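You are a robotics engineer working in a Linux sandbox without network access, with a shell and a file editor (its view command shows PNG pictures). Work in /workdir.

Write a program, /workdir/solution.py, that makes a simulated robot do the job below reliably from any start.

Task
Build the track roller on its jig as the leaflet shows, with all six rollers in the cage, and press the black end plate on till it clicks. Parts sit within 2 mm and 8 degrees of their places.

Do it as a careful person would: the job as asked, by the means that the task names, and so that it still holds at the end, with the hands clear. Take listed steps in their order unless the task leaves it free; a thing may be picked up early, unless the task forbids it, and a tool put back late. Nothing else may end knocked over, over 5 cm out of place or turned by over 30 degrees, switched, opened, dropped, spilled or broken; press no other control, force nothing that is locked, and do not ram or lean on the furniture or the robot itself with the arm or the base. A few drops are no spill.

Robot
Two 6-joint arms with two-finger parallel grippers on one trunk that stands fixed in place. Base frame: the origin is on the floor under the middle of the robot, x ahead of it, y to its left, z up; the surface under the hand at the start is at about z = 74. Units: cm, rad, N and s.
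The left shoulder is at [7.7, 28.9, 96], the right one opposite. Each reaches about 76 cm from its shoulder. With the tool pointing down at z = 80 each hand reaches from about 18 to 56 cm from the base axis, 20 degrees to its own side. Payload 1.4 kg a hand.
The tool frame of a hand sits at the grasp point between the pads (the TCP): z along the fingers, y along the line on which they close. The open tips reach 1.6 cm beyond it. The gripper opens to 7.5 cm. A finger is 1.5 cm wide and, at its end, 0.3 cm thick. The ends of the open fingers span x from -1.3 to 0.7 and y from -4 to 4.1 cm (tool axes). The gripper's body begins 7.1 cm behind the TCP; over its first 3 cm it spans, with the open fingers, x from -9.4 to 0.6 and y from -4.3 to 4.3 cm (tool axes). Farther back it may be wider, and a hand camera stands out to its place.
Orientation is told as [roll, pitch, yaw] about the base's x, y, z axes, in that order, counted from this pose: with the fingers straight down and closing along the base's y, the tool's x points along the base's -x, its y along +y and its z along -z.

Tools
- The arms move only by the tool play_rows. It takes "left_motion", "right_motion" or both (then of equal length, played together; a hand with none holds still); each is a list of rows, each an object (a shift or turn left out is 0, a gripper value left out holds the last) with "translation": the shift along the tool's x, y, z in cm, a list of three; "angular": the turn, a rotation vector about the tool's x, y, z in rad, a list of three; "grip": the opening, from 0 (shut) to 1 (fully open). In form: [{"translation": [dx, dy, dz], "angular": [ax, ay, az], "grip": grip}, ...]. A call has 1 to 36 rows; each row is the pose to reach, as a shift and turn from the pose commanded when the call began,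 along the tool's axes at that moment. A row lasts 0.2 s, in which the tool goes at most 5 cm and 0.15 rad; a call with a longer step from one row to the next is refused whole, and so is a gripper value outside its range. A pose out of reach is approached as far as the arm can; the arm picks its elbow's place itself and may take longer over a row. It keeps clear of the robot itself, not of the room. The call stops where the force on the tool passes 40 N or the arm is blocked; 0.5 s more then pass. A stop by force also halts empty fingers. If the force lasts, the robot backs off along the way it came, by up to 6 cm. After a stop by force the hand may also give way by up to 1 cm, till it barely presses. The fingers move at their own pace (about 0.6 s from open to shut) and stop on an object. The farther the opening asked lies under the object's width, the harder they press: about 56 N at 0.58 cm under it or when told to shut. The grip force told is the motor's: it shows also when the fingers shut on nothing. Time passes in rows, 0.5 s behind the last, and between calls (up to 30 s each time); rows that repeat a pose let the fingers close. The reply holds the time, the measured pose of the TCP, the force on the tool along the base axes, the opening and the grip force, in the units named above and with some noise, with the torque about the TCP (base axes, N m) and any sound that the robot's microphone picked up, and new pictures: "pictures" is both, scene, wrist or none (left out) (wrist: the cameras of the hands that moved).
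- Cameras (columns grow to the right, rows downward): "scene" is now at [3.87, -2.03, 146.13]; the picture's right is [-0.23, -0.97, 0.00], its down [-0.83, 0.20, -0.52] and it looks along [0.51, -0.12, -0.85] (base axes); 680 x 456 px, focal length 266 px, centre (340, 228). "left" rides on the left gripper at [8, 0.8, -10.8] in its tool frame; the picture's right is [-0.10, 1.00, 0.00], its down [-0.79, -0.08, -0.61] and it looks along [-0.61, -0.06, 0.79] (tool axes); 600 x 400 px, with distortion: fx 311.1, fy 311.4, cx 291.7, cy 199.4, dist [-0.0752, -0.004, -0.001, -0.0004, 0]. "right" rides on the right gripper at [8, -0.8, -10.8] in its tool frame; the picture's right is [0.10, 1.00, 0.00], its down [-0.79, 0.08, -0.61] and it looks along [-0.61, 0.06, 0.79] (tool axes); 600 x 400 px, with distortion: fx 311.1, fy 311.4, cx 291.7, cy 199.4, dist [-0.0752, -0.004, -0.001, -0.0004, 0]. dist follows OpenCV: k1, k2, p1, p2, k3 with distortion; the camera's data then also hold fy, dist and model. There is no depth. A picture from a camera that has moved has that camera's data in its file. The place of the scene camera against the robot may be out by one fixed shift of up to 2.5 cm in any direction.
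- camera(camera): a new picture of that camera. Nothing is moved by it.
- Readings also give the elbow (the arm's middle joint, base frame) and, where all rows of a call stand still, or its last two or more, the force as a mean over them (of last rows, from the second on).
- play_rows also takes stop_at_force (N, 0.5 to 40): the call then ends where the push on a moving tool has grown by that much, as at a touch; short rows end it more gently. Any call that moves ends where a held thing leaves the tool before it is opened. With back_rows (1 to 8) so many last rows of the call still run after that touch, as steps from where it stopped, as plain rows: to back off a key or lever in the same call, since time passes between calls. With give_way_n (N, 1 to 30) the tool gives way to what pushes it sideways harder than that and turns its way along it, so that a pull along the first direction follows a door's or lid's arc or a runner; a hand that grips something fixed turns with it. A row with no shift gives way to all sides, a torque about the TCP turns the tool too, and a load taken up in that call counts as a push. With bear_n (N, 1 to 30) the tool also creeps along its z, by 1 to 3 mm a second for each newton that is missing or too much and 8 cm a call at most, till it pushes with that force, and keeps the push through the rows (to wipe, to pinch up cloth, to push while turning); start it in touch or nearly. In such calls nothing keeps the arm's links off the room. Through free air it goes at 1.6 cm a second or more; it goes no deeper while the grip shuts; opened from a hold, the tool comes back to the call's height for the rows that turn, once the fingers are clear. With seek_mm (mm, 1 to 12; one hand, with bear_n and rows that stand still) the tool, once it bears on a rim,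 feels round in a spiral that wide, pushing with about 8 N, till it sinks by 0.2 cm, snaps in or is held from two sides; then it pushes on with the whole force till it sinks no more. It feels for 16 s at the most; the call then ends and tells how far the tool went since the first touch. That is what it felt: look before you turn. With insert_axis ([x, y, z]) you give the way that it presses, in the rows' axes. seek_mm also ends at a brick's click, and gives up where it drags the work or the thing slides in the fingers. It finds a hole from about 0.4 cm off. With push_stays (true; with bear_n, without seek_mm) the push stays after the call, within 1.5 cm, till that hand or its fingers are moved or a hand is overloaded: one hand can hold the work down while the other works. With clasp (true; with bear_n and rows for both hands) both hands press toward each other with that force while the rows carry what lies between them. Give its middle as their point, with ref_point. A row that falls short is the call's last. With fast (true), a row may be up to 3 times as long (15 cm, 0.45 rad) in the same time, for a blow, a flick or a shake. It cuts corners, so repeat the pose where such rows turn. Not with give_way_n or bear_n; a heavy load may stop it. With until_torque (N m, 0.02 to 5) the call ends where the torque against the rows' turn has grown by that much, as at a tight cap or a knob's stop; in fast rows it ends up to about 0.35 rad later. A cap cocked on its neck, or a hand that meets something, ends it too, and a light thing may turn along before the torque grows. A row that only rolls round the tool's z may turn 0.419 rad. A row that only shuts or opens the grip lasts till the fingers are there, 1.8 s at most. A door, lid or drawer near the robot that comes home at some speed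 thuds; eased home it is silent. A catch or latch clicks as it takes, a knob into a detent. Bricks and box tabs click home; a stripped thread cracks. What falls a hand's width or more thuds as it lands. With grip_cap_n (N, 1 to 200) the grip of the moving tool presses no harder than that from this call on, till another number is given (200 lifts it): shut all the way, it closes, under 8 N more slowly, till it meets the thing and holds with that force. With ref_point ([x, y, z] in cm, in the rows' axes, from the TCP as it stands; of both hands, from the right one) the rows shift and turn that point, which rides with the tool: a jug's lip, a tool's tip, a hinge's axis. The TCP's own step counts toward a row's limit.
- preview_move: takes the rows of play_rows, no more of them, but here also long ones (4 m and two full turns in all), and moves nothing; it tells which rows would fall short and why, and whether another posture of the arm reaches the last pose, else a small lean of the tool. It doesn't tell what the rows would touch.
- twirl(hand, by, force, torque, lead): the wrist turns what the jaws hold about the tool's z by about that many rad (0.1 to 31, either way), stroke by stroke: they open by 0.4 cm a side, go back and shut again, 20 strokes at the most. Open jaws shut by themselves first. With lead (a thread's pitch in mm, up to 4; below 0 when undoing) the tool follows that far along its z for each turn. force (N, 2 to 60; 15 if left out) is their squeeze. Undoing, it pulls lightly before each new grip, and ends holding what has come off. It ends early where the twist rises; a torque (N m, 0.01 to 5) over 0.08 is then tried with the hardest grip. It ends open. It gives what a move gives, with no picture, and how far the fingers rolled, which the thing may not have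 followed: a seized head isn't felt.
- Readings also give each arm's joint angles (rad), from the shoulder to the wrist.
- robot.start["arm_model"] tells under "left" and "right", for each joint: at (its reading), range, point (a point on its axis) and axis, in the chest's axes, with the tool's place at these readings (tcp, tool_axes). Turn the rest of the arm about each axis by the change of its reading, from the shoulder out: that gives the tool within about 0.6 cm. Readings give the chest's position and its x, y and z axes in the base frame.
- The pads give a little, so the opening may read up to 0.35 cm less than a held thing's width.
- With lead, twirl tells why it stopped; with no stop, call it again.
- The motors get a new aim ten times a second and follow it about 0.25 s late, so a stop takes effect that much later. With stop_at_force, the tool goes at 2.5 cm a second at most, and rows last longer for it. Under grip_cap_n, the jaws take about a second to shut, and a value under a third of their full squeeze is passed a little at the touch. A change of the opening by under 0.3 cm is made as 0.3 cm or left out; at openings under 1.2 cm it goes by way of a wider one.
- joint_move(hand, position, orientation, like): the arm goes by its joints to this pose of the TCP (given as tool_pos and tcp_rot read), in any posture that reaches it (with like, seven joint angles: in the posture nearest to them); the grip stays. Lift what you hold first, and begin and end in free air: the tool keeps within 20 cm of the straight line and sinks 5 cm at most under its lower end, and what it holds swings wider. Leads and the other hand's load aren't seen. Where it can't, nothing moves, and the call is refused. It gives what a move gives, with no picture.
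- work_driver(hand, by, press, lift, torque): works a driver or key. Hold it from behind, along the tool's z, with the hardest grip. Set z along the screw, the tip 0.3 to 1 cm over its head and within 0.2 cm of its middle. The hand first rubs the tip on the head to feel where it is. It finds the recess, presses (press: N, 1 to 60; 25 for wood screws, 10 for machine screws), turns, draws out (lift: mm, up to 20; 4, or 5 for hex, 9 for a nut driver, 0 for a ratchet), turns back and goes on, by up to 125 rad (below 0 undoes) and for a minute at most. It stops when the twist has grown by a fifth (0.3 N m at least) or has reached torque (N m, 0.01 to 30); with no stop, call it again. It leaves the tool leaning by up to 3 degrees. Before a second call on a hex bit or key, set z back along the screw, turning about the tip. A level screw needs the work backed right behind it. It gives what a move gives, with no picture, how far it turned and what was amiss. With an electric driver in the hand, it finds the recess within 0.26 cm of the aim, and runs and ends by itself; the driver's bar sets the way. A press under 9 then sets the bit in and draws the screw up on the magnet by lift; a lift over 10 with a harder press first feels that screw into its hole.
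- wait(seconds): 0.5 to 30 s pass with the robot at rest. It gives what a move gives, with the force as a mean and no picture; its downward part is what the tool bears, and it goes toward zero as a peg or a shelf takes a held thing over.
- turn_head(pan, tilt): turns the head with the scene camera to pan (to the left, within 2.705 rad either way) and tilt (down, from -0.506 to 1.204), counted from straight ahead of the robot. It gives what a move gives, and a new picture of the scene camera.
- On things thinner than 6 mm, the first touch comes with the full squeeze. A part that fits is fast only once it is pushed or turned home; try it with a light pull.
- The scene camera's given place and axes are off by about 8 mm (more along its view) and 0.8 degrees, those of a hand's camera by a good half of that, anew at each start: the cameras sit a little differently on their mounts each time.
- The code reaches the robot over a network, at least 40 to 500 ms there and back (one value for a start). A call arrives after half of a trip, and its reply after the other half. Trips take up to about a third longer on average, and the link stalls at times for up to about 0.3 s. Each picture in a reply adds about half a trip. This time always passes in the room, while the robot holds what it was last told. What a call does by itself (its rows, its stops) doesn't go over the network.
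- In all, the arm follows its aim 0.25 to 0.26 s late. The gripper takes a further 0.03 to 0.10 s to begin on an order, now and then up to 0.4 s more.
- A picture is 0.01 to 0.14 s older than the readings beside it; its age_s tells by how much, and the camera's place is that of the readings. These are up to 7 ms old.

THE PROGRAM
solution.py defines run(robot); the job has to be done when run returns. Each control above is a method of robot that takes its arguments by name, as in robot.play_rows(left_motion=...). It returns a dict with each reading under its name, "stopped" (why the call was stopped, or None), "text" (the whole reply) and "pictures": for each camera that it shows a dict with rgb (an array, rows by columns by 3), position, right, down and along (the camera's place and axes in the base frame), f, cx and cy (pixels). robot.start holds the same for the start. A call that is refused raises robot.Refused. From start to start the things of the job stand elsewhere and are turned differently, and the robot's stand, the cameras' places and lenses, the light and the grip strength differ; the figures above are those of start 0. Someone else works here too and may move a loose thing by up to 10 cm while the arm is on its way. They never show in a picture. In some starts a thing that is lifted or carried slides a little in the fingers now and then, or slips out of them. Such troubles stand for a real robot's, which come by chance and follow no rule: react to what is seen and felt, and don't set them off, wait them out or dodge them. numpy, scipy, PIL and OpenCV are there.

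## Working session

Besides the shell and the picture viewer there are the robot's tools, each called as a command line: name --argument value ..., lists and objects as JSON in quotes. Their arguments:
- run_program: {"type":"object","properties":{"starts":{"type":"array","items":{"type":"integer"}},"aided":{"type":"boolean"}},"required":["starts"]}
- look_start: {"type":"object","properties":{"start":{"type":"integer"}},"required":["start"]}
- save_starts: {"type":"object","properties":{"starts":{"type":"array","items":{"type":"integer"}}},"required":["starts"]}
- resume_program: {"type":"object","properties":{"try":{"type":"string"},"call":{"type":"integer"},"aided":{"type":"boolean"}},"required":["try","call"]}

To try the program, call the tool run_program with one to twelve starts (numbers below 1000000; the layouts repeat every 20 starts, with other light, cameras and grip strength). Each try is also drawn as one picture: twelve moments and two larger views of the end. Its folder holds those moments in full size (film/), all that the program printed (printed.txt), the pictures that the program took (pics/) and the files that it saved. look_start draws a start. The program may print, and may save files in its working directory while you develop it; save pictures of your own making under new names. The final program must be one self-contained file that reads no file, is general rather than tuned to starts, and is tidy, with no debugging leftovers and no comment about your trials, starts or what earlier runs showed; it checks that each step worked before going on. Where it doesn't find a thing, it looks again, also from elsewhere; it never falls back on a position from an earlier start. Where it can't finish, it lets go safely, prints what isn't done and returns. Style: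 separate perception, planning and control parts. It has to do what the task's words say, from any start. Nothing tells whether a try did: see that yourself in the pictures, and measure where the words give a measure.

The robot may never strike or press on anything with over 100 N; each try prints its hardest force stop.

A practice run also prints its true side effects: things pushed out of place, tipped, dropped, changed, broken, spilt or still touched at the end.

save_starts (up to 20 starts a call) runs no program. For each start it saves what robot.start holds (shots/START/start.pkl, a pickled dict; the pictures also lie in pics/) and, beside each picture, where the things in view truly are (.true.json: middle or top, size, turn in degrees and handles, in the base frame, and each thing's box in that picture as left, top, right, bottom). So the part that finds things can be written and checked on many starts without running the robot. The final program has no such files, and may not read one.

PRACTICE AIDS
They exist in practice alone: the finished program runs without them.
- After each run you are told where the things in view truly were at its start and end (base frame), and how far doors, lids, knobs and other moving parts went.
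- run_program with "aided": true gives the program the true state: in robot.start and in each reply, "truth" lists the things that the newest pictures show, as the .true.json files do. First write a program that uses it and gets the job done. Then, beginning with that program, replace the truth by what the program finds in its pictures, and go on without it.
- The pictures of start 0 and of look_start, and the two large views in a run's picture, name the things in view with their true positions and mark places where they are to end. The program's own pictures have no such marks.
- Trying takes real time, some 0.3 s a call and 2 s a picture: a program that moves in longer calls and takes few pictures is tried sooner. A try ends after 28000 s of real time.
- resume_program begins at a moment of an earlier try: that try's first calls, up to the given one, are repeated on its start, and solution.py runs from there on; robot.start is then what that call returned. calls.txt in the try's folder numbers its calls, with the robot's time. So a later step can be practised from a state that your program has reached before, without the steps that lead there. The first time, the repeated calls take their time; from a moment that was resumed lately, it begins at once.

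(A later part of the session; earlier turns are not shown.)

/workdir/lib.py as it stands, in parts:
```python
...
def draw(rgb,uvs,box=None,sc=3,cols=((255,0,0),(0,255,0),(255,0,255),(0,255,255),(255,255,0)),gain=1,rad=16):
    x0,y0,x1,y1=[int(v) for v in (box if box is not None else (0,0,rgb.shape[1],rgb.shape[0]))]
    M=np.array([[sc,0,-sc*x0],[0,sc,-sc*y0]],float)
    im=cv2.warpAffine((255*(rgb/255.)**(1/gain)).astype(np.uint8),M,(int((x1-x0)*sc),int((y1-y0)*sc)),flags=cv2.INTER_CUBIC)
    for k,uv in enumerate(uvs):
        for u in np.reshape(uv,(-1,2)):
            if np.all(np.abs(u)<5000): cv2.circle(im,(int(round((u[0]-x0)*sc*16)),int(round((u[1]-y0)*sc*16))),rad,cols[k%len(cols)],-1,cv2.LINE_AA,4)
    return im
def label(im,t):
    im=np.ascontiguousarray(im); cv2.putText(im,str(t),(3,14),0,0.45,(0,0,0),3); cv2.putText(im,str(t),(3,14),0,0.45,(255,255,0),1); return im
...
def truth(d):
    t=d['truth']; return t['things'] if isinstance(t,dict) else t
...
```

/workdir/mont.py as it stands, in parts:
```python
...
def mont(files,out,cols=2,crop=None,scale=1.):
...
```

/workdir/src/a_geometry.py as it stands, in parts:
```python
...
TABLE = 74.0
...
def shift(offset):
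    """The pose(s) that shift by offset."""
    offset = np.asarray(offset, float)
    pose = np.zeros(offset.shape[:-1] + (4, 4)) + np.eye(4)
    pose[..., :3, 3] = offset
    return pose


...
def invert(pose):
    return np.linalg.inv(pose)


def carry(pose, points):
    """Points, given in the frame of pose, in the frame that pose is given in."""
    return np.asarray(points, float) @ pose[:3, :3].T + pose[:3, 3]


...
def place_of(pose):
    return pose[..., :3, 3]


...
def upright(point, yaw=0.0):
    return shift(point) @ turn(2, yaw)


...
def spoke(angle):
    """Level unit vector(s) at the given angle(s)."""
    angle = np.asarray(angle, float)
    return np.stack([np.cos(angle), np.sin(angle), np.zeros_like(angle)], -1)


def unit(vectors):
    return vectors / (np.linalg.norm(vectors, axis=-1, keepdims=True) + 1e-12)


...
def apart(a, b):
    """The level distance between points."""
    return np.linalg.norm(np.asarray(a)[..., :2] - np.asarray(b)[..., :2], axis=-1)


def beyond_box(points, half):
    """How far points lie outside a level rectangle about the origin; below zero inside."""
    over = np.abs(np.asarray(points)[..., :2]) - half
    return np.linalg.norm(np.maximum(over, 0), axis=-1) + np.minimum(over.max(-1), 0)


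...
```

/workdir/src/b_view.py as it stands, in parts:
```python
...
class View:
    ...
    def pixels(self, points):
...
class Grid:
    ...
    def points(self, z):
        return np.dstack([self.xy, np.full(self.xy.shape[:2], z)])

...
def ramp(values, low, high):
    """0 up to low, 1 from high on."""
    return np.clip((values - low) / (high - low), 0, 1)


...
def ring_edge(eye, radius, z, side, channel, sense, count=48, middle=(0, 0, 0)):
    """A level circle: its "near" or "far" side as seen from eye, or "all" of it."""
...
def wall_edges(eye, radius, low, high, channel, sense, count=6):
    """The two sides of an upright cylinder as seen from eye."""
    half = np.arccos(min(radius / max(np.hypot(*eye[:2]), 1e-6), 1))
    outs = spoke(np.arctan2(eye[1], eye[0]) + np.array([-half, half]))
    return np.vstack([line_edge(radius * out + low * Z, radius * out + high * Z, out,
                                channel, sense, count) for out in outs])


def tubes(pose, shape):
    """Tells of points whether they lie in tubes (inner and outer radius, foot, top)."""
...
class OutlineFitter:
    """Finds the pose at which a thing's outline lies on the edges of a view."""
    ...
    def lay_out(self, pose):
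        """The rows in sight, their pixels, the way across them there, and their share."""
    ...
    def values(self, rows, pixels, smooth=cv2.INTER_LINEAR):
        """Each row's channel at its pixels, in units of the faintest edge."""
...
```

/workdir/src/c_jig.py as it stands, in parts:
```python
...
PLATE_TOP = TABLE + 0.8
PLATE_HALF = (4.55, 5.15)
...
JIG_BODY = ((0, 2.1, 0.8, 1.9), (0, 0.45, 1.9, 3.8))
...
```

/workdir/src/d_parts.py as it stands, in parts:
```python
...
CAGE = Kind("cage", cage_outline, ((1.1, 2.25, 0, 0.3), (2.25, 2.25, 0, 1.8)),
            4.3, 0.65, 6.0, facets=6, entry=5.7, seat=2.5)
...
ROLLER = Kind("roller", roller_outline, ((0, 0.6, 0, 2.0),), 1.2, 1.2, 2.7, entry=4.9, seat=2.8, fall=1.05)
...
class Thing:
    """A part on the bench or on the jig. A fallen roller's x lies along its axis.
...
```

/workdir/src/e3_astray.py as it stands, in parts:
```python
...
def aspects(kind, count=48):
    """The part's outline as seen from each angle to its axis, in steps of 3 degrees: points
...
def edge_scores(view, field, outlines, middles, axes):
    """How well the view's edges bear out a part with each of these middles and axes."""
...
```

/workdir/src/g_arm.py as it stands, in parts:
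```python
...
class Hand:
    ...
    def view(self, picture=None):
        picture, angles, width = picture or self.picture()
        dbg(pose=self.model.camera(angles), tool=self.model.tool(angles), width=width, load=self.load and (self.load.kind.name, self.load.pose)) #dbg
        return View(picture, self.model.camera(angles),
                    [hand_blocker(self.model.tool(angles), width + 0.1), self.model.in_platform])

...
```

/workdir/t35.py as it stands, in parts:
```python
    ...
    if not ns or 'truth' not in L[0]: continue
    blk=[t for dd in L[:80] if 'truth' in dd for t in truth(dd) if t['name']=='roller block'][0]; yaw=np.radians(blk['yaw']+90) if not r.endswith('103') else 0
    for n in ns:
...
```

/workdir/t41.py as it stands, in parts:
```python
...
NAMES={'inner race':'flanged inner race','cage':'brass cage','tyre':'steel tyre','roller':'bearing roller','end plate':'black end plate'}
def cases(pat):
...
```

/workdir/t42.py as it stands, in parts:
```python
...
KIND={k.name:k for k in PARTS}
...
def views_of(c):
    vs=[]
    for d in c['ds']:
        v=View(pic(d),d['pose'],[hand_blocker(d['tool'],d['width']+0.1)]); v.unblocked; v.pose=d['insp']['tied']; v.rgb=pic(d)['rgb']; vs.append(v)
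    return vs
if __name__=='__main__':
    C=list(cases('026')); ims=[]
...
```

View /workdir/a.png

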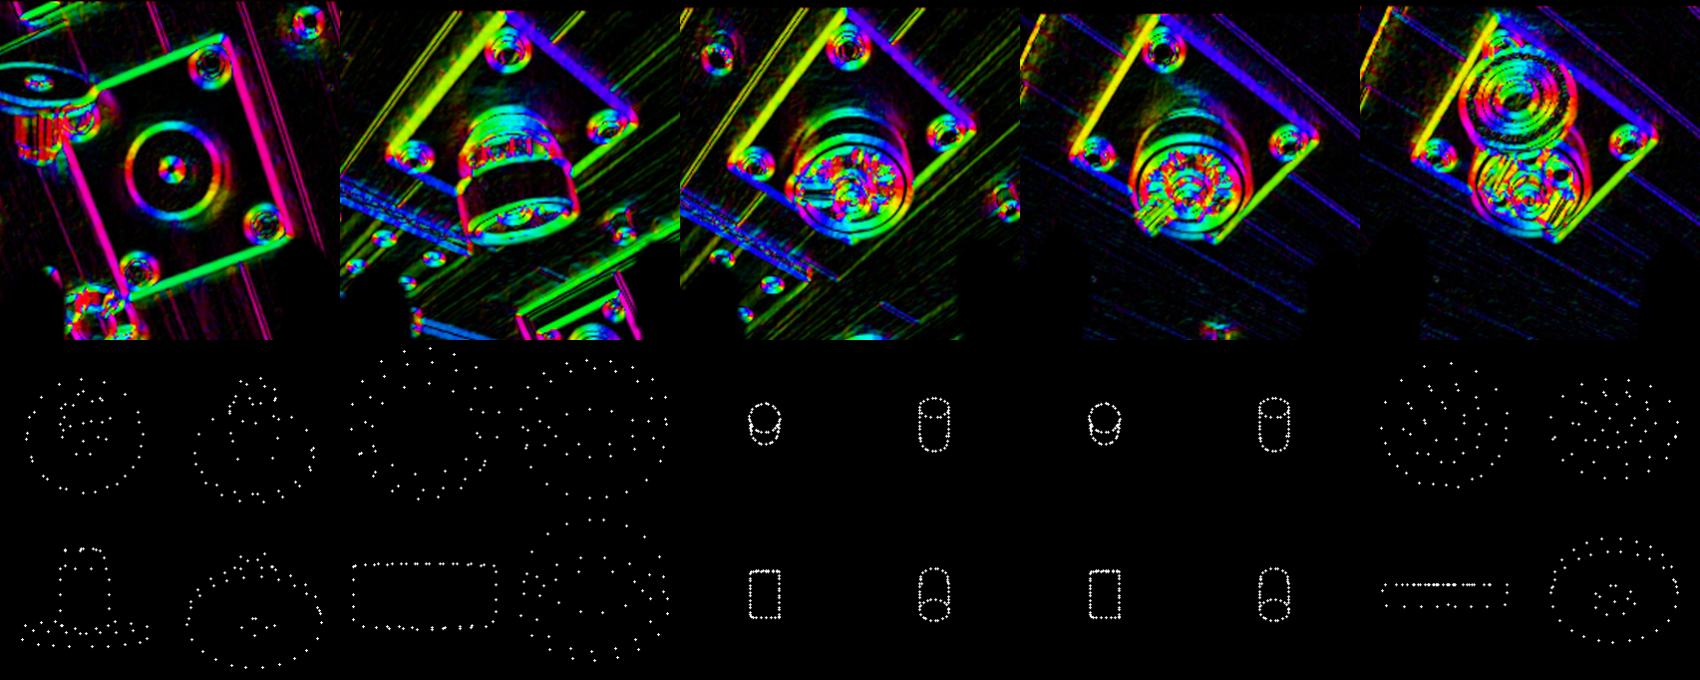

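```bash
cd /workdir && cat > t43.py <<'EOF'
from t42 import *
def edge_field(view):
    field = 0
    for channel, faintest in ((np.sqrt(view.light + 0.05), 0.02), (view.hue, 0.06)):
        across, down = (ndimage.gaussian_filter(channel, 0.8, order) for order in ((0, 1), (1, 0)))
        field = field + ((across + 1j * down) / faintest) ** 2
    size=np.abs(field); 
    crest=size/(ndimage.maximum_filter(size,3)+1e-6)
    return (field / (1 + size) * crest**CP* view.unblocked).astype(np.complex64)
CP=1.0
def depth_in(points,things,jig):
    """how deep points lie in the bodies"""
    local=carry(invert(jig),points)
    deep=np.maximum(TABLE-points[...,2],np.minimum(-beyond_box(local,PLATE_HALF),PLATE_TOP-points[...,2]))
    for pose,body in [(jig,JIG_BODY)]+[(t.pose,t.kind.body) for t in things]:
        r=apart(points,place_of(pose)); z=points[...,2]-pose[2,3]
        for inner,outer,foot,top in body:
            deep=np.maximum(deep,np.min([outer-r,r-inner if inner else 9+0*r,z-foot,top-z],0))
    return deep
def body_points(kind,middles,axes):
    side=unit(np.cross(axes,Z+1e-3*X)); up=np.cross(side,axes)
    pts=np.vstack([r*spoke(np.arange(12)*np.pi/6)+(z-kind.height/2)*Z for inner,outer,foot,top in kind.body for r,z in ((outer,foot),(outer,top),((inner+outer)/2,(foot+top)/2))])
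    return middles[:,None]+np.einsum('pk,nkj->npj',pts,np.stack([up,side,axes],1))
def hunt(views,kind,middle,reach,things,jig,N=300000,rng=np.random.default_rng(0)):
    O=aspects(kind); F=[edge_field(v) for v in views]; axis=place_of(jig)
    axes=unit(rng.normal(size=(N,3)))
    M=middle*[1,1,0]+reach*rng.random((N,1))**0.7*spoke(rng.uniform(0,7,N))
    low=np.max([outer*np.sqrt(1-axes[:,2]**2)-(z-kind.height/2)*axes[:,2] for _,outer,foot,top in kind.body for z in (foot,top)],0)
    top=np.where(apart(M,axis)<kind.radius+2.0,5.2,1.2)
    M[:,2]=TABLE+low+top*rng.random(N)
    def score(M,A,FF):
        return np.concatenate([np.mean([edge_scores(v,f,O,M[i:i+4000],A[i:i+4000]) for v,f in zip(views,FF)],0) for i in range(0,len(M),4000)])
    def clash(M,A,tol): return np.maximum(depth_in(body_points(kind,M,A),things,jig).max(1)-tol,0)
    A=axes; S=None
    size=max(kind.radius,1.2)/2.6
    for keep,blur,step in ((6000,3.0,0.3),(3000,2.5,0.25),(1500,2.0,0.2),(800,1.5,0.15),(400,1.2,0.1),(200,0.8,0.08),(200,0.6,0.05),(200,0.6,0.03)):
        FF=[ndimage.gaussian_filter(f,blur*size**.5) for f in F]
        S=score(M,A,FF); k=np.argsort(-S)[:4*keep]; M,A,S=M[k],A[k],S[k]-0.5*clash(M[k],A[k],0.15+step)
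        k=np.argsort(-S)[:keep]; M,A,S=M[k],A[k],S[k]
        for _ in range(16):
            m=M+step*size**.5*0.6*rng.normal(size=M.shape); a=unit(A+step*0.3/size**.5*rng.normal(size=M.shape)); s=score(m,a,FF)
            b=s>S; s[b]-=0.5*clash(m[b],a[b],0.15+step); b=s>S; M[b],A[b],S[b]=m[b],a[b],s[b]
    out=[]
    for i in np.argsort(-S):
        if all(np.linalg.norm(M[i]-o[1])>0.6 or abs(A[i]@o[2])<0.9 for o in out): out.append((S[i],M[i],A[i]))
    return out[:3],O
def overlay(v,O,m,a,P,half=9,px=290):
    ahead=unit(v.eye-m); side=unit(np.cross(a,ahead)); pts=O[0,int(np.degrees(np.arccos(ahead@a))/3.001)]
    uv=v.pixels(m+np.outer(pts.real,np.cross(ahead,side))-np.outer(pts.imag,side)); cc=v.pixels(P); k=311/np.linalg.norm(v.eye-P)*half
    return cv2.resize(draw(v.rgb,[uv],box=(*(cc-k),*(cc+k)),sc=px/2/k),(px,px))
def job(c):
    kind=KIND[c['kind']]; I=c['ds'][0]['insp']; vs=views_of(c); J=I['jig']; t=time.time()
    things=[Thing(KIND[n],p) for n,p in I['built']]
    out,O=hunt(vs,kind,place_of(J),4 if kind is ROLLER else 11,things,J)
    s=f"{c['run'][-3:]} {c['n']} {c['kind']} {time.time()-t:.0f}s "+' | '.join('%.2f r%.1f z%.1f t%.0f'%(s,apart(m,place_of(J)),m[2],np.degrees(np.arccos(a[2]))) for s,m,a in out)
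    return s,label(overlay(vs[0],O,out[0][1],out[0][2],out[0][1],4 if kind is ROLLER else 5.5),(c['run'][-3:],c['n']))
if __name__=='__main__':
    from multiprocessing import Pool
    with Pool() as p: R=p.map(job,list(cases('026')))
    for s,_ in R: print(s)
    mont([r[1] for r in R],'a.png',6)
EOF
nproc; OMP_NUM_THREADS=1 python t43.py
```

```text
2
200 85 inner race 4s 0.15 r3.4 z81.0 t153 | 0.15 r7.7 z75.9 t122 | 0.15 r7.8 z75.7 t120
201 167 tyre 4s 0.30 r4.6 z77.2 t73 | 0.30 r4.7 z77.4 t71 | 0.29 r4.4 z77.2 t72
205 82 inner race 5s 0.20 r7.3 z75.8 t128 | 0.19 r7.7 z75.6 t128 | 0.19 r7.1 z75.6 t128
206 173 roller 3s 0.24 r1.7 z78.9 t66 | 0.23 r1.7 z78.9 t71 | 0.23 r1.8 z79.0 t63
206 270 roller 4s 0.27 r1.7 z79.2 t59 | 0.26 r1.8 z79.1 t120 | 0.24 r1.7 z79.0 t123
206 432 end plate 4s 0.34 r5.6 z76.5 t77 | 0.34 r5.4 z76.5 t77 | 0.32 r5.7 z77.1 t76
209 107 inner race 4s 0.17 r6.5 z77.6 t77 | 0.17 r6.7 z77.4 t83 | 0.17 r6.1 z78.4 t79
215 164 tyre 3s 0.23 r4.1 z77.3 t102 | 0.22 r4.3 z77.2 t104 | 0.22 r4.6 z77.2 t103
216 168 tyre 4s 0.31 r1.2 z78.3 t146 | 0.26 r4.9 z77.0 t120 | 0.25 r5.1 z77.0 t119
218 186 roller 3s 0.25 r1.7 z79.0 t112 | 0.23 r1.6 z78.8 t99 | 0.23 r1.7 z78.9 t63
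218 255 roller 3s 0.26 r1.7 z79.0 t107 | 0.25 r1.7 z79.0 t58 | 0.25 r1.7 z78.9 t96
218 328 roller 3s 0.26 r0.2 z79.9 t96 | 0.25 r1.7 z78.8 t118 | 0.25 r1.7 z79.1 t67
218 365 end plate 4s 0.34 r5.7 z76.6 t72 | 0.33 r5.6 z76.4 t71 | 0.32 r5.1 z77.1 t107
220 177 roller 3s 0.25 r1.8 z79.0 t54 | 0.25 r1.7 z79.0 t68 | 0.24 r1.7 z79.0 t105
220 241 roller 3s 0.25 r2.2 z79.7 t129 | 0.24 r1.6 z79.0 t117 | 0.24 r2.1 z79.2 t77
220 325 roller 3s 0.26 r1.7 z79.0 t80 | 0.25 r0.2 z79.8 t86 | 0.23 r1.8 z78.6 t88
220 363 end plate 4s 0.32 r5.7 z76.5 t72 | 0.32 r5.8 z76.5 t72 | 0.31 r5.8 z76.6 t72
221 148 cage 4s 0.28 r5.5 z76.6 t54 | 0.27 r5.7 z76.6 t54 | 0.27 r5.7 z76.5 t57
225 85 inner race 4s 0.16 r6.8 z77.3 t85 | 0.15 r6.9 z77.3 t85 | 0.15 r6.9 z77.1 t83
226 181 roller 3s 0.25 r1.7 z78.8 t85 | 0.24 r1.8 z79.2 t56 | 0.23 r1.7 z78.8 t123
226 249 roller 3s 0.25 r1.8 z79.1 t62 | 0.24 r1.7 z78.9 t68 | 0.24 r1.6 z78.7 t104
226 334 roller 3s 0.26 r1.8 z79.1 t56 | 0.23 r1.6 z78.9 t89 | 0.23 r1.6 z79.0 t120
```

View /workdir/a.png

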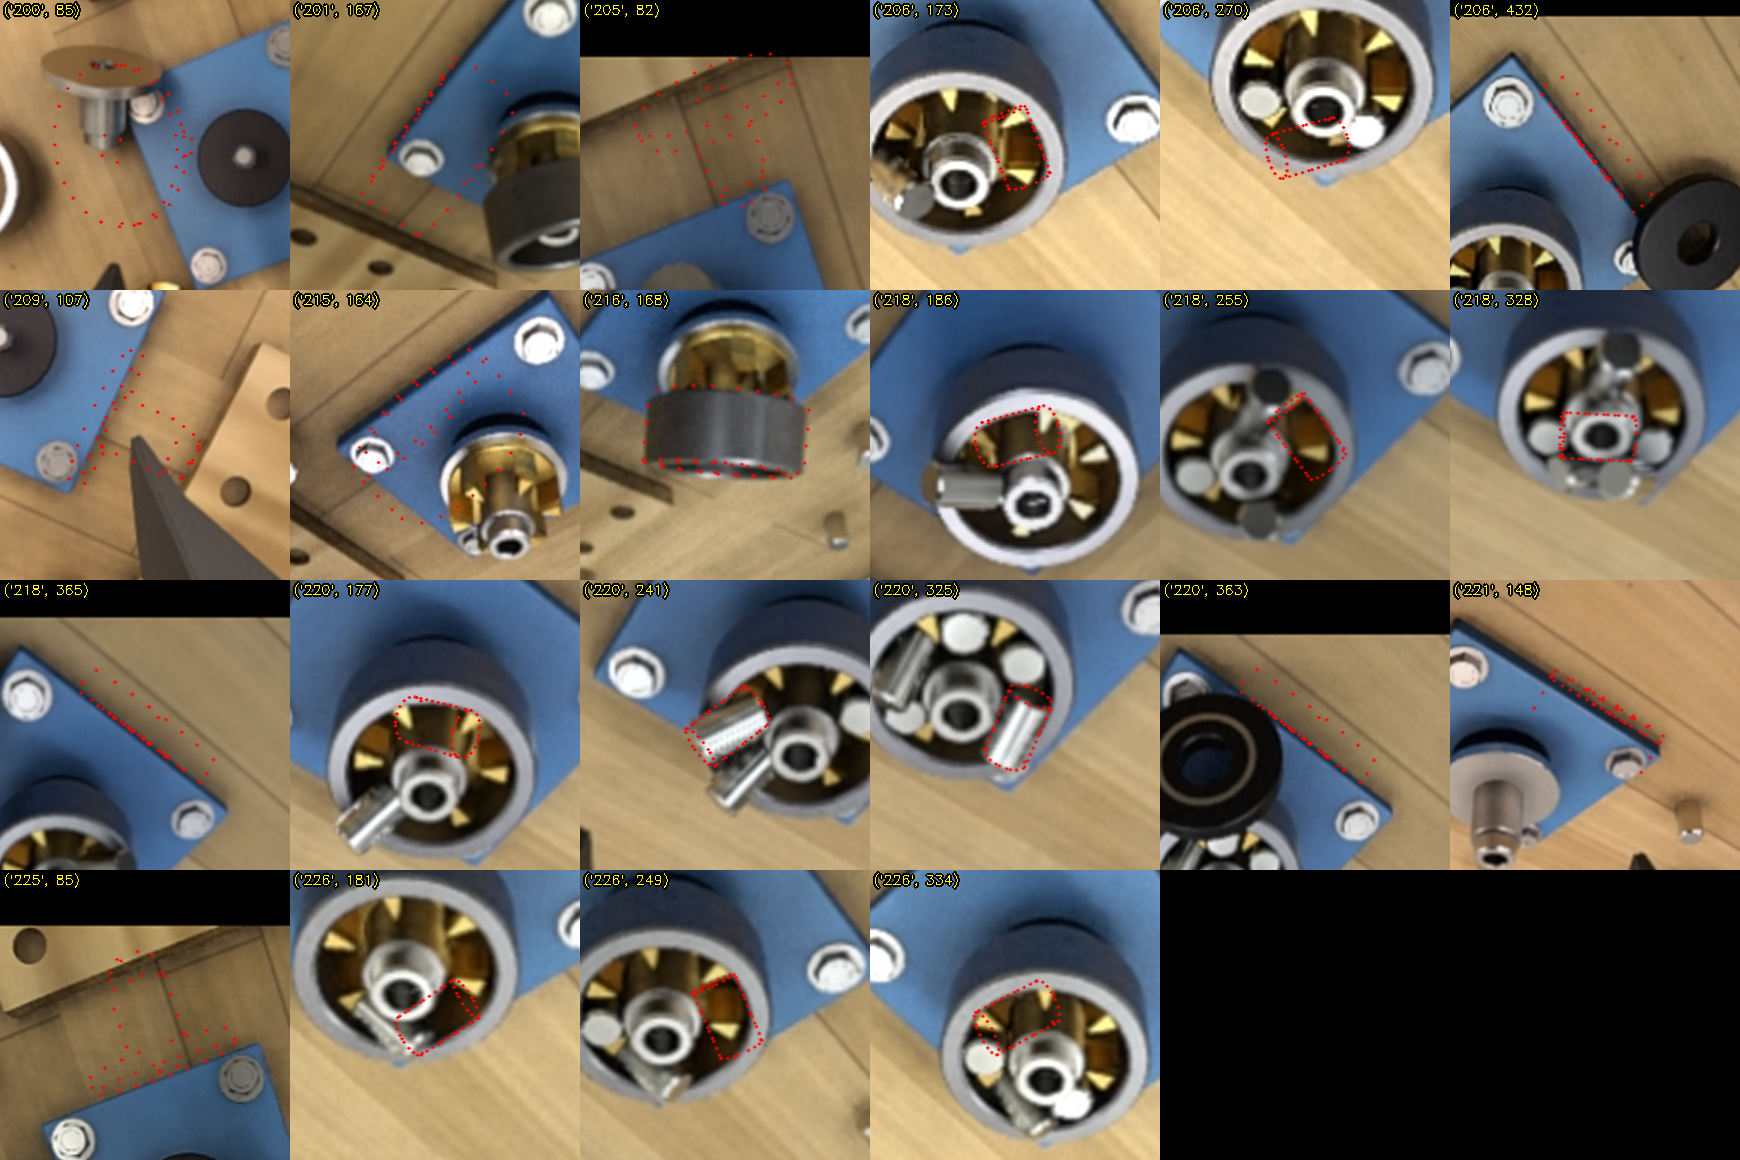

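```bash
cd /workdir && cat > t44.py <<'EOF'
from t42 import *
C=list(cases('026')); ims=[]
for i in (0,2,1,7,5,3,9,10,19):
    vs=views_of(C[i]); P=C[i]['ds'][0]['insp']['jig'][:3,3]+3*Z
    if C[i]['kind']=='roller': P=P+2*Z
    for v in vs[1:3]:
        cc=v.pixels(P); k=311/np.linalg.norm(v.eye-P)*(3.5 if C[i]['kind']=='roller' else 10)
        for im in (v.rgb,(255*np.dstack([v.brass,v.steel,v.mirror])).astype(np.uint8)):
            ims.append(cv2.resize(draw(im,[],box=(*(cc-k),*(cc+k)),sc=110/k),(215,215)))
mont(ims,'a.png',8)
EOF
python t44.py
```

```text
(no output)
```

View /workdir/a.png

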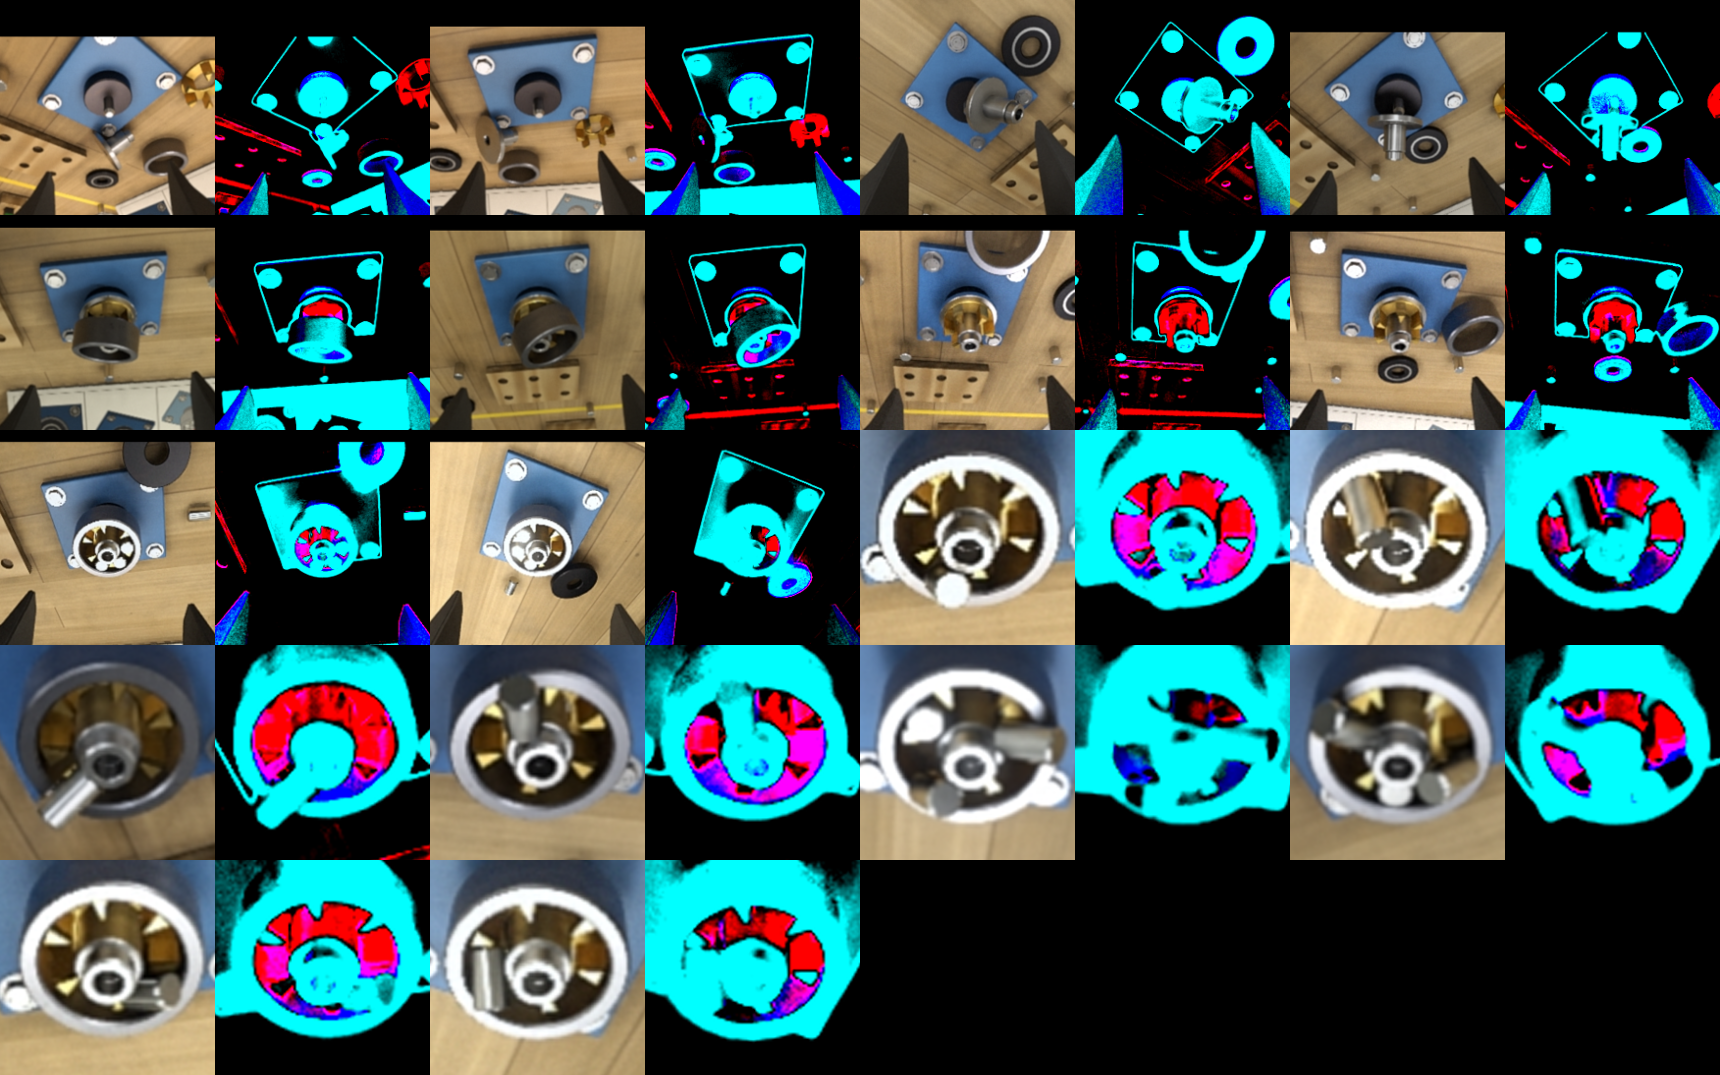

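```bash
cd /workdir && cat > t43.py <<'EOF'
from t42 import *
import os
CP=float(os.environ.get('CP',1)); WC=float(os.environ.get('WC',0.15)); AN=float(os.environ.get('AN',1))
def rims_outline(kind):
    return lambda eye: np.vstack([ring_edge(eye, radius, z, "all", 0, 0, int(60 * radius)) for radius, z in kind.rims]
                         + [wall_edges(eye, outer, foot, top, 0, 0, int(10 * (top - foot))) for _, outer, foot, top in kind.body])
def edge_field(view,things,jig):
    field = 0
    for channel, faintest in ((np.sqrt(view.light + 0.05), 0.02), (view.hue, 0.06)):
        across, down = (ndimage.gaussian_filter(channel, 0.8, order) for order in ((0, 1), (1, 0)))
        field = field + ((across + 1j * down) / faintest) ** 2
    size=np.abs(field); 
    crest=size/(ndimage.maximum_filter(size,3)+1e-6)
    known=np.zeros(size.shape,complex)
    cores=[tubes(t.pose,t.kind.core) for t in things]+[tubes(jig,JIG_BODY)]
    for pose,outline in [(jig,jig_outline)]+[(t.pose,rims_outline(t.kind)) for t in things]:
        rows,px,nrm,_=OutlineFitter(view,outline,(),cores).lay_out(pose)
        n=nrm@[1,1j]
        for s in np.arange(-3,3.1):
            p=np.rint(px+s*nrm[:,::-1]*[1,-1]).astype(int); known[p[:,1],p[:,0]]=n**2
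    known=ndimage.gaussian_filter(known,1.3)*4; known/=np.maximum(np.abs(known),1)
    fresh=1-ramp((field*known.conj()).real/(size+1e-6),0.3,0.7)
    return (field / (1 + size) * crest**CP* view.unblocked*fresh).astype(np.complex64)
def aspects(kind, count=48):
    outlines = []; rng=np.random.default_rng(0)
    for angle in np.radians(np.arange(1.5, 180, 3)):
        ahead, up = np.array([np.sin(angle), 0, np.cos(angle)]), np.array([-np.cos(angle), 0, np.sin(angle)])
        middle = kind.height / 2 * Z
        eye = middle + 20 * ahead
        rows = rims_outline(kind)(eye)
        rays = rows[:, None, :3] + unit(eye - rows[:, None, :3]) * np.arange(0.05, 7, 0.05)[:, None]
        rows = rows[~tubes(np.eye(4), kind.core)(rays).any(1)]
        points, further = ((spots @ up + 1j * spots[:, 1]) / (1 - spots @ ahead / 20)
                           for spots in (rows[:, :3] - middle, rows[:, :3] - middle + 0.1 * rows[:, 3:6]))
        lengths = np.cumsum(np.abs(further - points))
        chosen = np.searchsorted(lengths, (np.arange(count) + 0.5) / count * lengths[-1])
        spots=rng.uniform(-3.5,3.5,(800,2))*kind.radius/2.5
        rays=middle+(spots[:,:1]*up+spots[:,1:]*Y)[:,None]+np.arange(-3,3,0.1)[:,None]*ahead
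        inside=(spots@[1,1j])[tubes(np.eye(4),kind.core if kind is not CAGE else ((1.2,2.15,0,1.2),))(rays).any(1)]
        outlines.append((np.r_[points[chosen],np.resize(inside,16)], np.r_[-np.exp(-2j * np.angle(further - points))[chosen],np.zeros(16)]))
    return np.array(outlines, np.complex64).swapaxes(0, 1)
def edge_scores(view, field, colour, outlines, middles, axes):
    ahead = unit(view.eye - middles)
    aspect = (np.degrees(np.arccos(np.clip((ahead * axes).sum(1), -1, 0.9999))) / 3.001).astype(int)
    side = unit(np.cross(axes, ahead))
    origin, up, right = ((view.pixels(middles + way) @ [1, 1j]).astype(np.complex64)[:, None]
                         for way in (0, np.cross(ahead, side), -side))
    points, weights = outlines[:, aspect]
    pixels = origin + (up - origin) * points.real + (right - origin) * points.imag
    columns, rows = (np.clip(part + 0.5, 0, size - 1).astype(np.int32)
                     for part, size in zip((pixels.real, pixels.imag), view.size))
    w=weights[:,:48]
    s=(field[rows[:,:48], columns[:,:48]] * w * np.exp(-2j * np.angle(up - origin))).real
    return s.mean(1)-AN*np.abs((s*w).mean(1))+WC*(colour[rows[:,48:],columns[:,48:]].mean(1)-1)
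def depth_in(points,things,jig):
    local=carry(invert(jig),points)
    deep=np.maximum(TABLE-points[...,2],np.minimum(-beyond_box(local,PLATE_HALF),PLATE_TOP-points[...,2]))
    for pose,body in [(jig,JIG_BODY)]+[(t.pose,t.kind.body) for t in things]:
        r=apart(points,place_of(pose)); z=points[...,2]-pose[2,3]
        for inner,outer,foot,top in body:
            deep=np.maximum(deep,np.min([outer-r,r-inner if inner else 9+0*r,z-foot,top-z],0))
    return deep
def body_points(kind,middles,axes):
    side=unit(np.cross(axes,Z+1e-3*X)); up=np.cross(side,axes)
    pts=np.vstack([r*spoke(np.arange(12)*np.pi/6)+(z-kind.height/2)*Z for inner,outer,foot,top in kind.body for r,z in ((outer,foot),(outer,top),((inner+outer)/2,(foot+top)/2))])
    return middles[:,None]+np.einsum('pk,nkj->npj',pts,np.stack([up,side,axes],1))
def hunt(views,kind,middle,reach,things,jig,N=400000,seed=None):
    rng=np.random.default_rng(0)
    O=aspects(kind); F=[edge_field(v,things,jig) for v in views]; axis=place_of(jig)
    Cs=[v.brass if kind is CAGE else v.steel if kind is ROLLER else v.mirror for v in views]
    if seed is not None: N=20000
    axes=unit(rng.normal(size=(N,3)))
    M=middle*[1,1,0]+reach*rng.random((N,1))**0.7*spoke(rng.uniform(0,7,N))
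    low=np.max([outer*np.sqrt(1-axes[:,2]**2)-(z-kind.height/2)*axes[:,2] for _,outer,foot,top in kind.body for z in (foot,top)],0)
    top=np.where(apart(M,axis)<kind.radius+2.0,5.2,1.2)
    M[:,2]=TABLE+low+top*rng.random(N)**np.where(top>2,1,2)
    if seed is not None:
        M=seed[0]+0.15*rng.normal(size=(N,3)); t=np.radians(seed[1]); axes=np.sin(t)*spoke(rng.uniform(0,7,N))+np.cos(t)*Z
    def score(M,A,FF):
        return np.concatenate([np.mean([edge_scores(v,f,c,O,M[i:i+4000],A[i:i+4000]) for v,f,c in zip(views,FF,Cs)],0) for i in range(0,len(M),4000)])
    def clash(M,A,tol): return np.maximum(depth_in(body_points(kind,M,A),things,jig).max(1)-tol,0)
    A=axes; S=None
    size=max(kind.radius,1.2)/2.6
    for keep,blur,step in ((6000,3.0,0.3),(3000,2.5,0.25),(1500,2.0,0.2),(800,1.5,0.15),(400,1.2,0.1),(200,0.8,0.08),(200,0.6,0.05),(200,0.6,0.03)):
        if seed is not None: keep=200; step=min(step,0.1); blur=min(blur,1.5)
        FF=[ndimage.gaussian_filter(f,blur*size**.5)*max(blur*size**.5,1)**.7 for f in F]
        S=score(M,A,FF); k=np.argsort(-S)[:4*keep]; M,A,S=M[k],A[k],S[k]-0.5*clash(M[k],A[k],0.15+step)
        k=np.argsort(-S)[:keep]; M,A,S=M[k],A[k],S[k]
        for _ in range(16):
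            m=M+step*size**.5*0.6*rng.normal(size=M.shape); a=unit(A+step*0.3/size**.5*rng.normal(size=M.shape)); s=score(m,a,FF)
            b=s>S; s[b]-=0.5*clash(m[b],a[b],0.15+step); b=s>S; M[b],A[b],S[b]=m[b],a[b],s[b]
    out=[]
    for i in np.argsort(-S):
        if all(np.linalg.norm(M[i]-o[1])>1.0 for o in out): out.append((S[i],M[i],A[i]))
    return out[:2],O
def overlay(v,O,m,a,P,half=9,px=290):
    ahead=unit(v.eye-m); side=unit(np.cross(a,ahead)); pts=O[0,int(np.degrees(np.arccos(ahead@a))/3.001)][:48]
    uv=v.pixels(m+np.outer(pts.real,np.cross(ahead,side))-np.outer(pts.imag,side)); cc=v.pixels(P); k=311/np.linalg.norm(v.eye-P)*half
    return cv2.resize(draw(v.rgb,[uv],box=(*(cc-k),*(cc+k)),sc=px/2/k),(px,px))
def truths(c):
    J=c['ds'][0]['insp']['jig']; T=[t for e in c['ds'] for t in truth(e)]
    b=[t for t in T if t['name']=='roller block'][0]
    to=J@invert(upright(np.r_[b['centre'][:2],74],np.radians(b['yaw']+90))@shift([1.5,13.5,0]))
    ts={tuple(t['centre']):t for t in T if t['name']==NAMES[c['kind']] and (c['kind']!='roller' or t['centre'][2]>78)}
    out=[]
    for t in ts.values():
        p=carry(to,t['centre'])
        if all(np.linalg.norm(p-o[0])>0.5 for o in out): out.append((p,t['tilt']))
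    return out
def job(c):
    kind=KIND[c['kind']]; I=c['ds'][0]['insp']; vs=views_of(c); J=I['jig']; t=time.time()
    things=[Thing(KIND[n],p) for n,p in I['built']]; T=truths(c)
    out,O=hunt(vs,kind,place_of(J),3.2 if kind is ROLLER else 11,things,J); t=time.time()-t
    f=lambda s,m,a:'%.2f e%.1f t%.0f'%(s,min([np.linalg.norm(m-p) for p,_ in T]+[99]),np.degrees(np.arccos(a[2])))
    s=f"{c['run'][-3:]} {c['n']} {c['kind']} {t:.0f}s "+' | '.join(f(*o) for o in out)+'   true: '+' | '.join(f(*hunt(vs,kind,place_of(J),1,things,J,seed=x)[0][0])+'/%d'%x[1] for x in T if x[0][2]>70)
    return s,label(overlay(vs[0],O,out[0][1],out[0][2],out[0][1],4 if kind is ROLLER else 5.5),(c['run'][-3:],c['n']))
if __name__=='__main__':
    from multiprocessing import Pool
    with Pool() as p: R=p.map(job,list(cases('026')),1)
    for s,_ in R: print(s)
    mont([r[1] for r in R],'a.png',6)
EOF
OMP_NUM_THREADS=1 python t43.py
```

```text
200 85 inner race 6s 0.01 e0.1 t119 | 0.00 e2.2 t101   true: 0.03 e0.2 t118/119
201 167 tyre 5s 0.12 e0.2 t154   true: 0.10 e0.1 t29/24
205 82 inner race 6s 0.10 e0.1 t46 | 0.06 e1.3 t147   true: 0.11 e0.1 t48/44
206 173 roller 5s 0.06 e1.5 t91 | 0.02 e4.8 t82   true: 0.03 e0.3 t42/32
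206 270 roller 5s 0.10 e99.0 t117 | 0.08 e99.0 t68   true: 
206 432 end plate 5s 0.03 e0.9 t146 | 0.02 e1.7 t143   true: 0.04 e0.1 t162/162
209 107 inner race 6s 0.04 e2.4 t50 | 0.04 e2.3 t99   true: 0.03 e0.3 t138/132
215 164 tyre 5s 0.04 e0.9 t28   true: 0.03 e0.6 t163/172
216 168 tyre 5s 0.14 e0.2 t38   true: 0.14 e0.2 t38/32
218 186 roller 5s 0.06 e0.6 t81 | 0.05 e2.1 t65   true: 0.06 e0.1 t61/66
218 255 roller 4s 0.08 e1.8 t84 | 0.07 e0.3 t67   true: 0.05 e0.4 t52/35 | 0.08 e0.2 t65/57
218 328 roller 5s 0.09 e2.0 t86 | 0.08 e0.9 t81   true: 0.06 e0.6 t43/51 | 0.09 e0.0 t75/56 | 0.05 e0.5 t62/46
218 365 end plate 5s 0.05 e0.6 t152 | 0.03 e8.6 t32   true: 0.04 e0.4 t8/11
220 177 roller 5s 0.08 e2.1 t100 | 0.04 e0.8 t63   true: 0.07 e0.2 t54/56
220 241 roller 5s 0.07 e2.3 t117 | 0.06 e1.0 t52   true: 0.09 e0.3 t58/65 | 0.09 e0.1 t47/50
220 325 roller 5s 0.13 e1.5 t62 | 0.12 e0.2 t70   true: 0.11 e0.1 t44/45 | 0.13 e0.0 t79/80
220 363 end plate 5s 0.05 e0.1 t101 | 0.05 e1.7 t109   true: 0.05 e0.6 t68/60
221 148 cage 5s -0.08 e77.1 t90 | -0.08 e78.2 t84   true: 
225 85 inner race 6s 0.06 e1.8 t136 | 0.05 e0.3 t78   true: 0.06 e0.2 t38/36
226 181 roller 5s 0.09 e0.2 t131 | 0.07 e1.1 t104   true: 0.10 e0.1 t53/55
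226 249 roller 5s 0.12 e0.1 t122 | 0.06 e1.1 t85   true: 0.11 e0.2 t61/49
226 334 roller 5s 0.11 e0.6 t121 | 0.09 e1.1 t92   true: 0.10 e0.6 t49/47
```

```bash
cd /workdir && cat > t45.py <<'EOF'
from t43 import *
C=list(cases('026')); ims=[]
for i in (2,12,13):
    c=C[i]; kind=KIND[c['kind']]; I=c['ds'][0]['insp']; vs=views_of(c); J=I['jig']
    things=[Thing(KIND[n],p) for n,p in I['built']]
    out,O=hunt(vs,kind,place_of(J),1,things,J,seed=truths(c)[0]); s,m,a=out[0]; h=2.5 if kind is ROLLER else 4.5
    for v in vs:
        f=edge_field(v,things,J); print('%.2f'%edge_scores(v,f,1+0*v.light,O,m[None],a[None])[0],end=' ')
        ims.append(overlay(v,O,m,a,m,h,215))
        hsv=np.dstack([(np.angle(f)%(2*np.pi))/2/np.pi*180,255+0*f.real,255*np.abs(f)]).astype(np.uint8); v.rgb=cv2.cvtColor(hsv,cv2.COLOR_HSV2RGB)
        ims.append(overlay(v,O*100,m,a,m,h,215))
    print()
mont(ims,'a.png',8)
EOF
python t45.py
```

```text
0.12 0.05 0.27 0.18 
0.08 0.02 0.01 0.14 
0.10 0.05 0.10 0.11 
```

View /workdir/a.png

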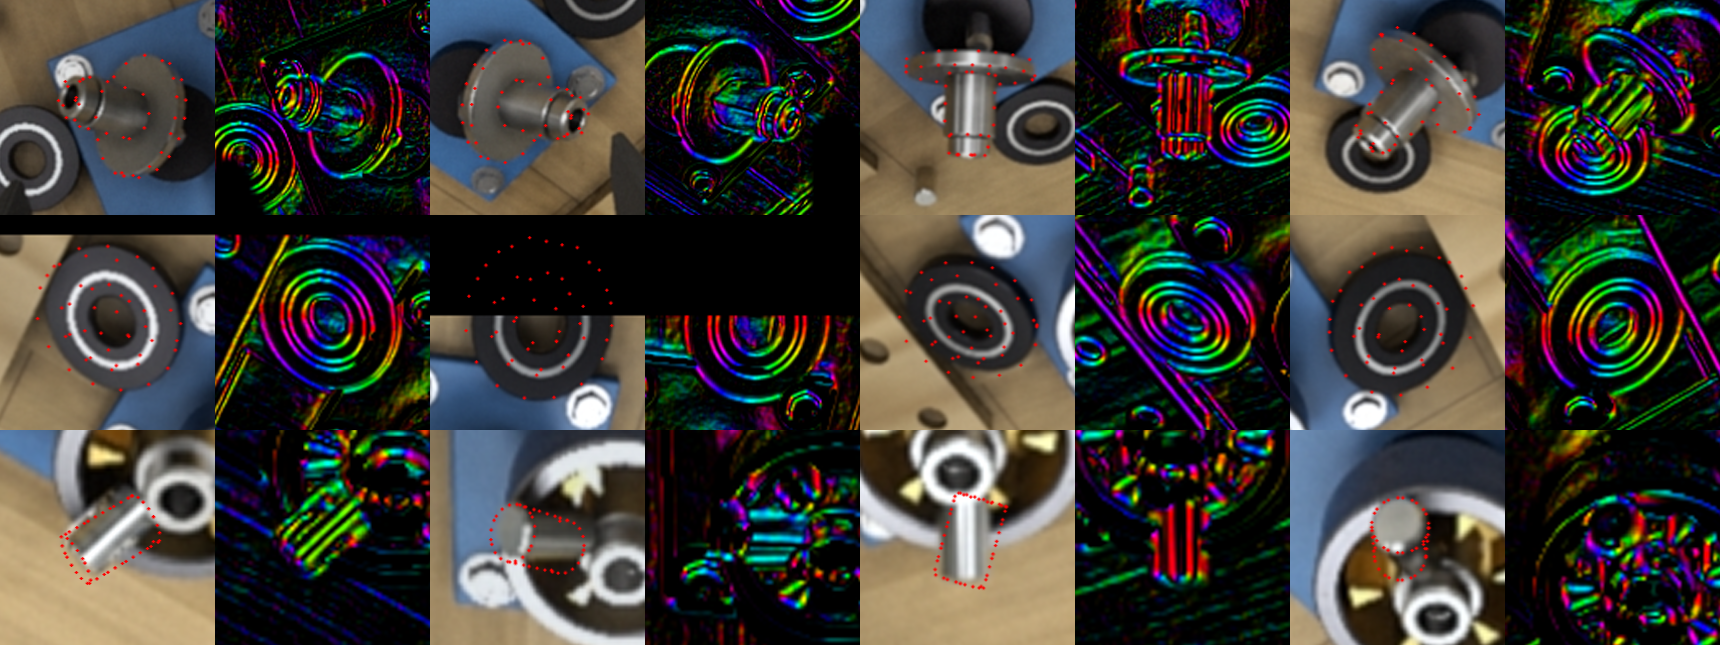

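```bash
cd /workdir && sed -i 's/np.cross(ahead, side), -side))/np.cross(ahead, side), side))/' t43.py src/e3_astray.py && OMP_NUM_THREADS=1 python t43.py
```

```text
200 85 inner race 6s 0.09 e0.1 t116 | 0.07 e7.1 t1   true: 0.09 e0.1 t116/119
201 167 tyre 5s 0.23 e0.1 t24   true: 0.23 e0.1 t24/24
205 82 inner race 6s 0.29 e0.0 t43 | 0.20 e5.7 t5   true: 0.29 e0.0 t43/44
206 173 roller 5s 0.13 e0.3 t38 | 0.06 e1.5 t82   true: 0.14 e0.3 t39/32
206 270 roller 5s 0.15 e99.0 t8 | 0.10 e99.0 t148   true: 
206 432 end plate 5s 0.29 e0.1 t162   true: 0.30 e0.1 t160/162
209 107 inner race 6s 0.28 e0.2 t132   true: 0.28 e0.2 t132/132
215 164 tyre 5s 0.23 e0.1 t7   true: 0.20 e0.2 t173/172
216 168 tyre 5s 0.19 e0.2 t31   true: 0.19 e0.2 t31/32
218 186 roller 5s 0.13 e0.1 t110 | 0.05 e3.7 t140   true: 0.14 e0.1 t72/66
218 255 roller 5s 0.12 e0.4 t66 | 0.08 e1.9 t92   true: 0.08 e0.1 t32/35 | 0.12 e0.5 t65/57
218 328 roller 5s 0.15 e0.3 t38 | 0.13 e0.4 t109   true: 0.15 e0.3 t34/51 | 0.14 e0.4 t72/56 | 0.10 e0.1 t42/46
218 365 end plate 5s 0.40 e0.1 t9   true: 0.40 e0.1 t9/11
220 177 roller 5s 0.11 e0.2 t61 | 0.07 e3.5 t37   true: 0.13 e0.2 t59/56
220 241 roller 5s 0.16 e0.1 t49 | 0.12 e0.2 t117   true: 0.13 e0.2 t63/65 | 0.17 e0.1 t49/50
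220 325 roller 5s 0.19 e2.2 t156 | 0.15 e0.1 t140   true: 0.16 e0.1 t39/45 | 0.15 e0.2 t81/80
220 363 end plate 5s 0.24 e0.1 t120   true: 0.23 e0.1 t62/60
221 148 cage 6s -0.05 e77.3 t15 | -0.07 e79.1 t11   true: 
225 85 inner race 6s 0.32 e0.1 t35 | 0.20 e10.6 t2   true: 0.32 e0.1 t35/36
226 181 roller 5s 0.17 e0.2 t128 | 0.10 e0.9 t60   true: 0.18 e0.2 t53/55
226 249 roller 5s 0.21 e0.0 t45   true: 0.21 e0.1 t46/49
226 334 roller 5s 0.15 e1.1 t152 | 0.12 e0.1 t39   true: 0.13 e0.2 t43/47
```

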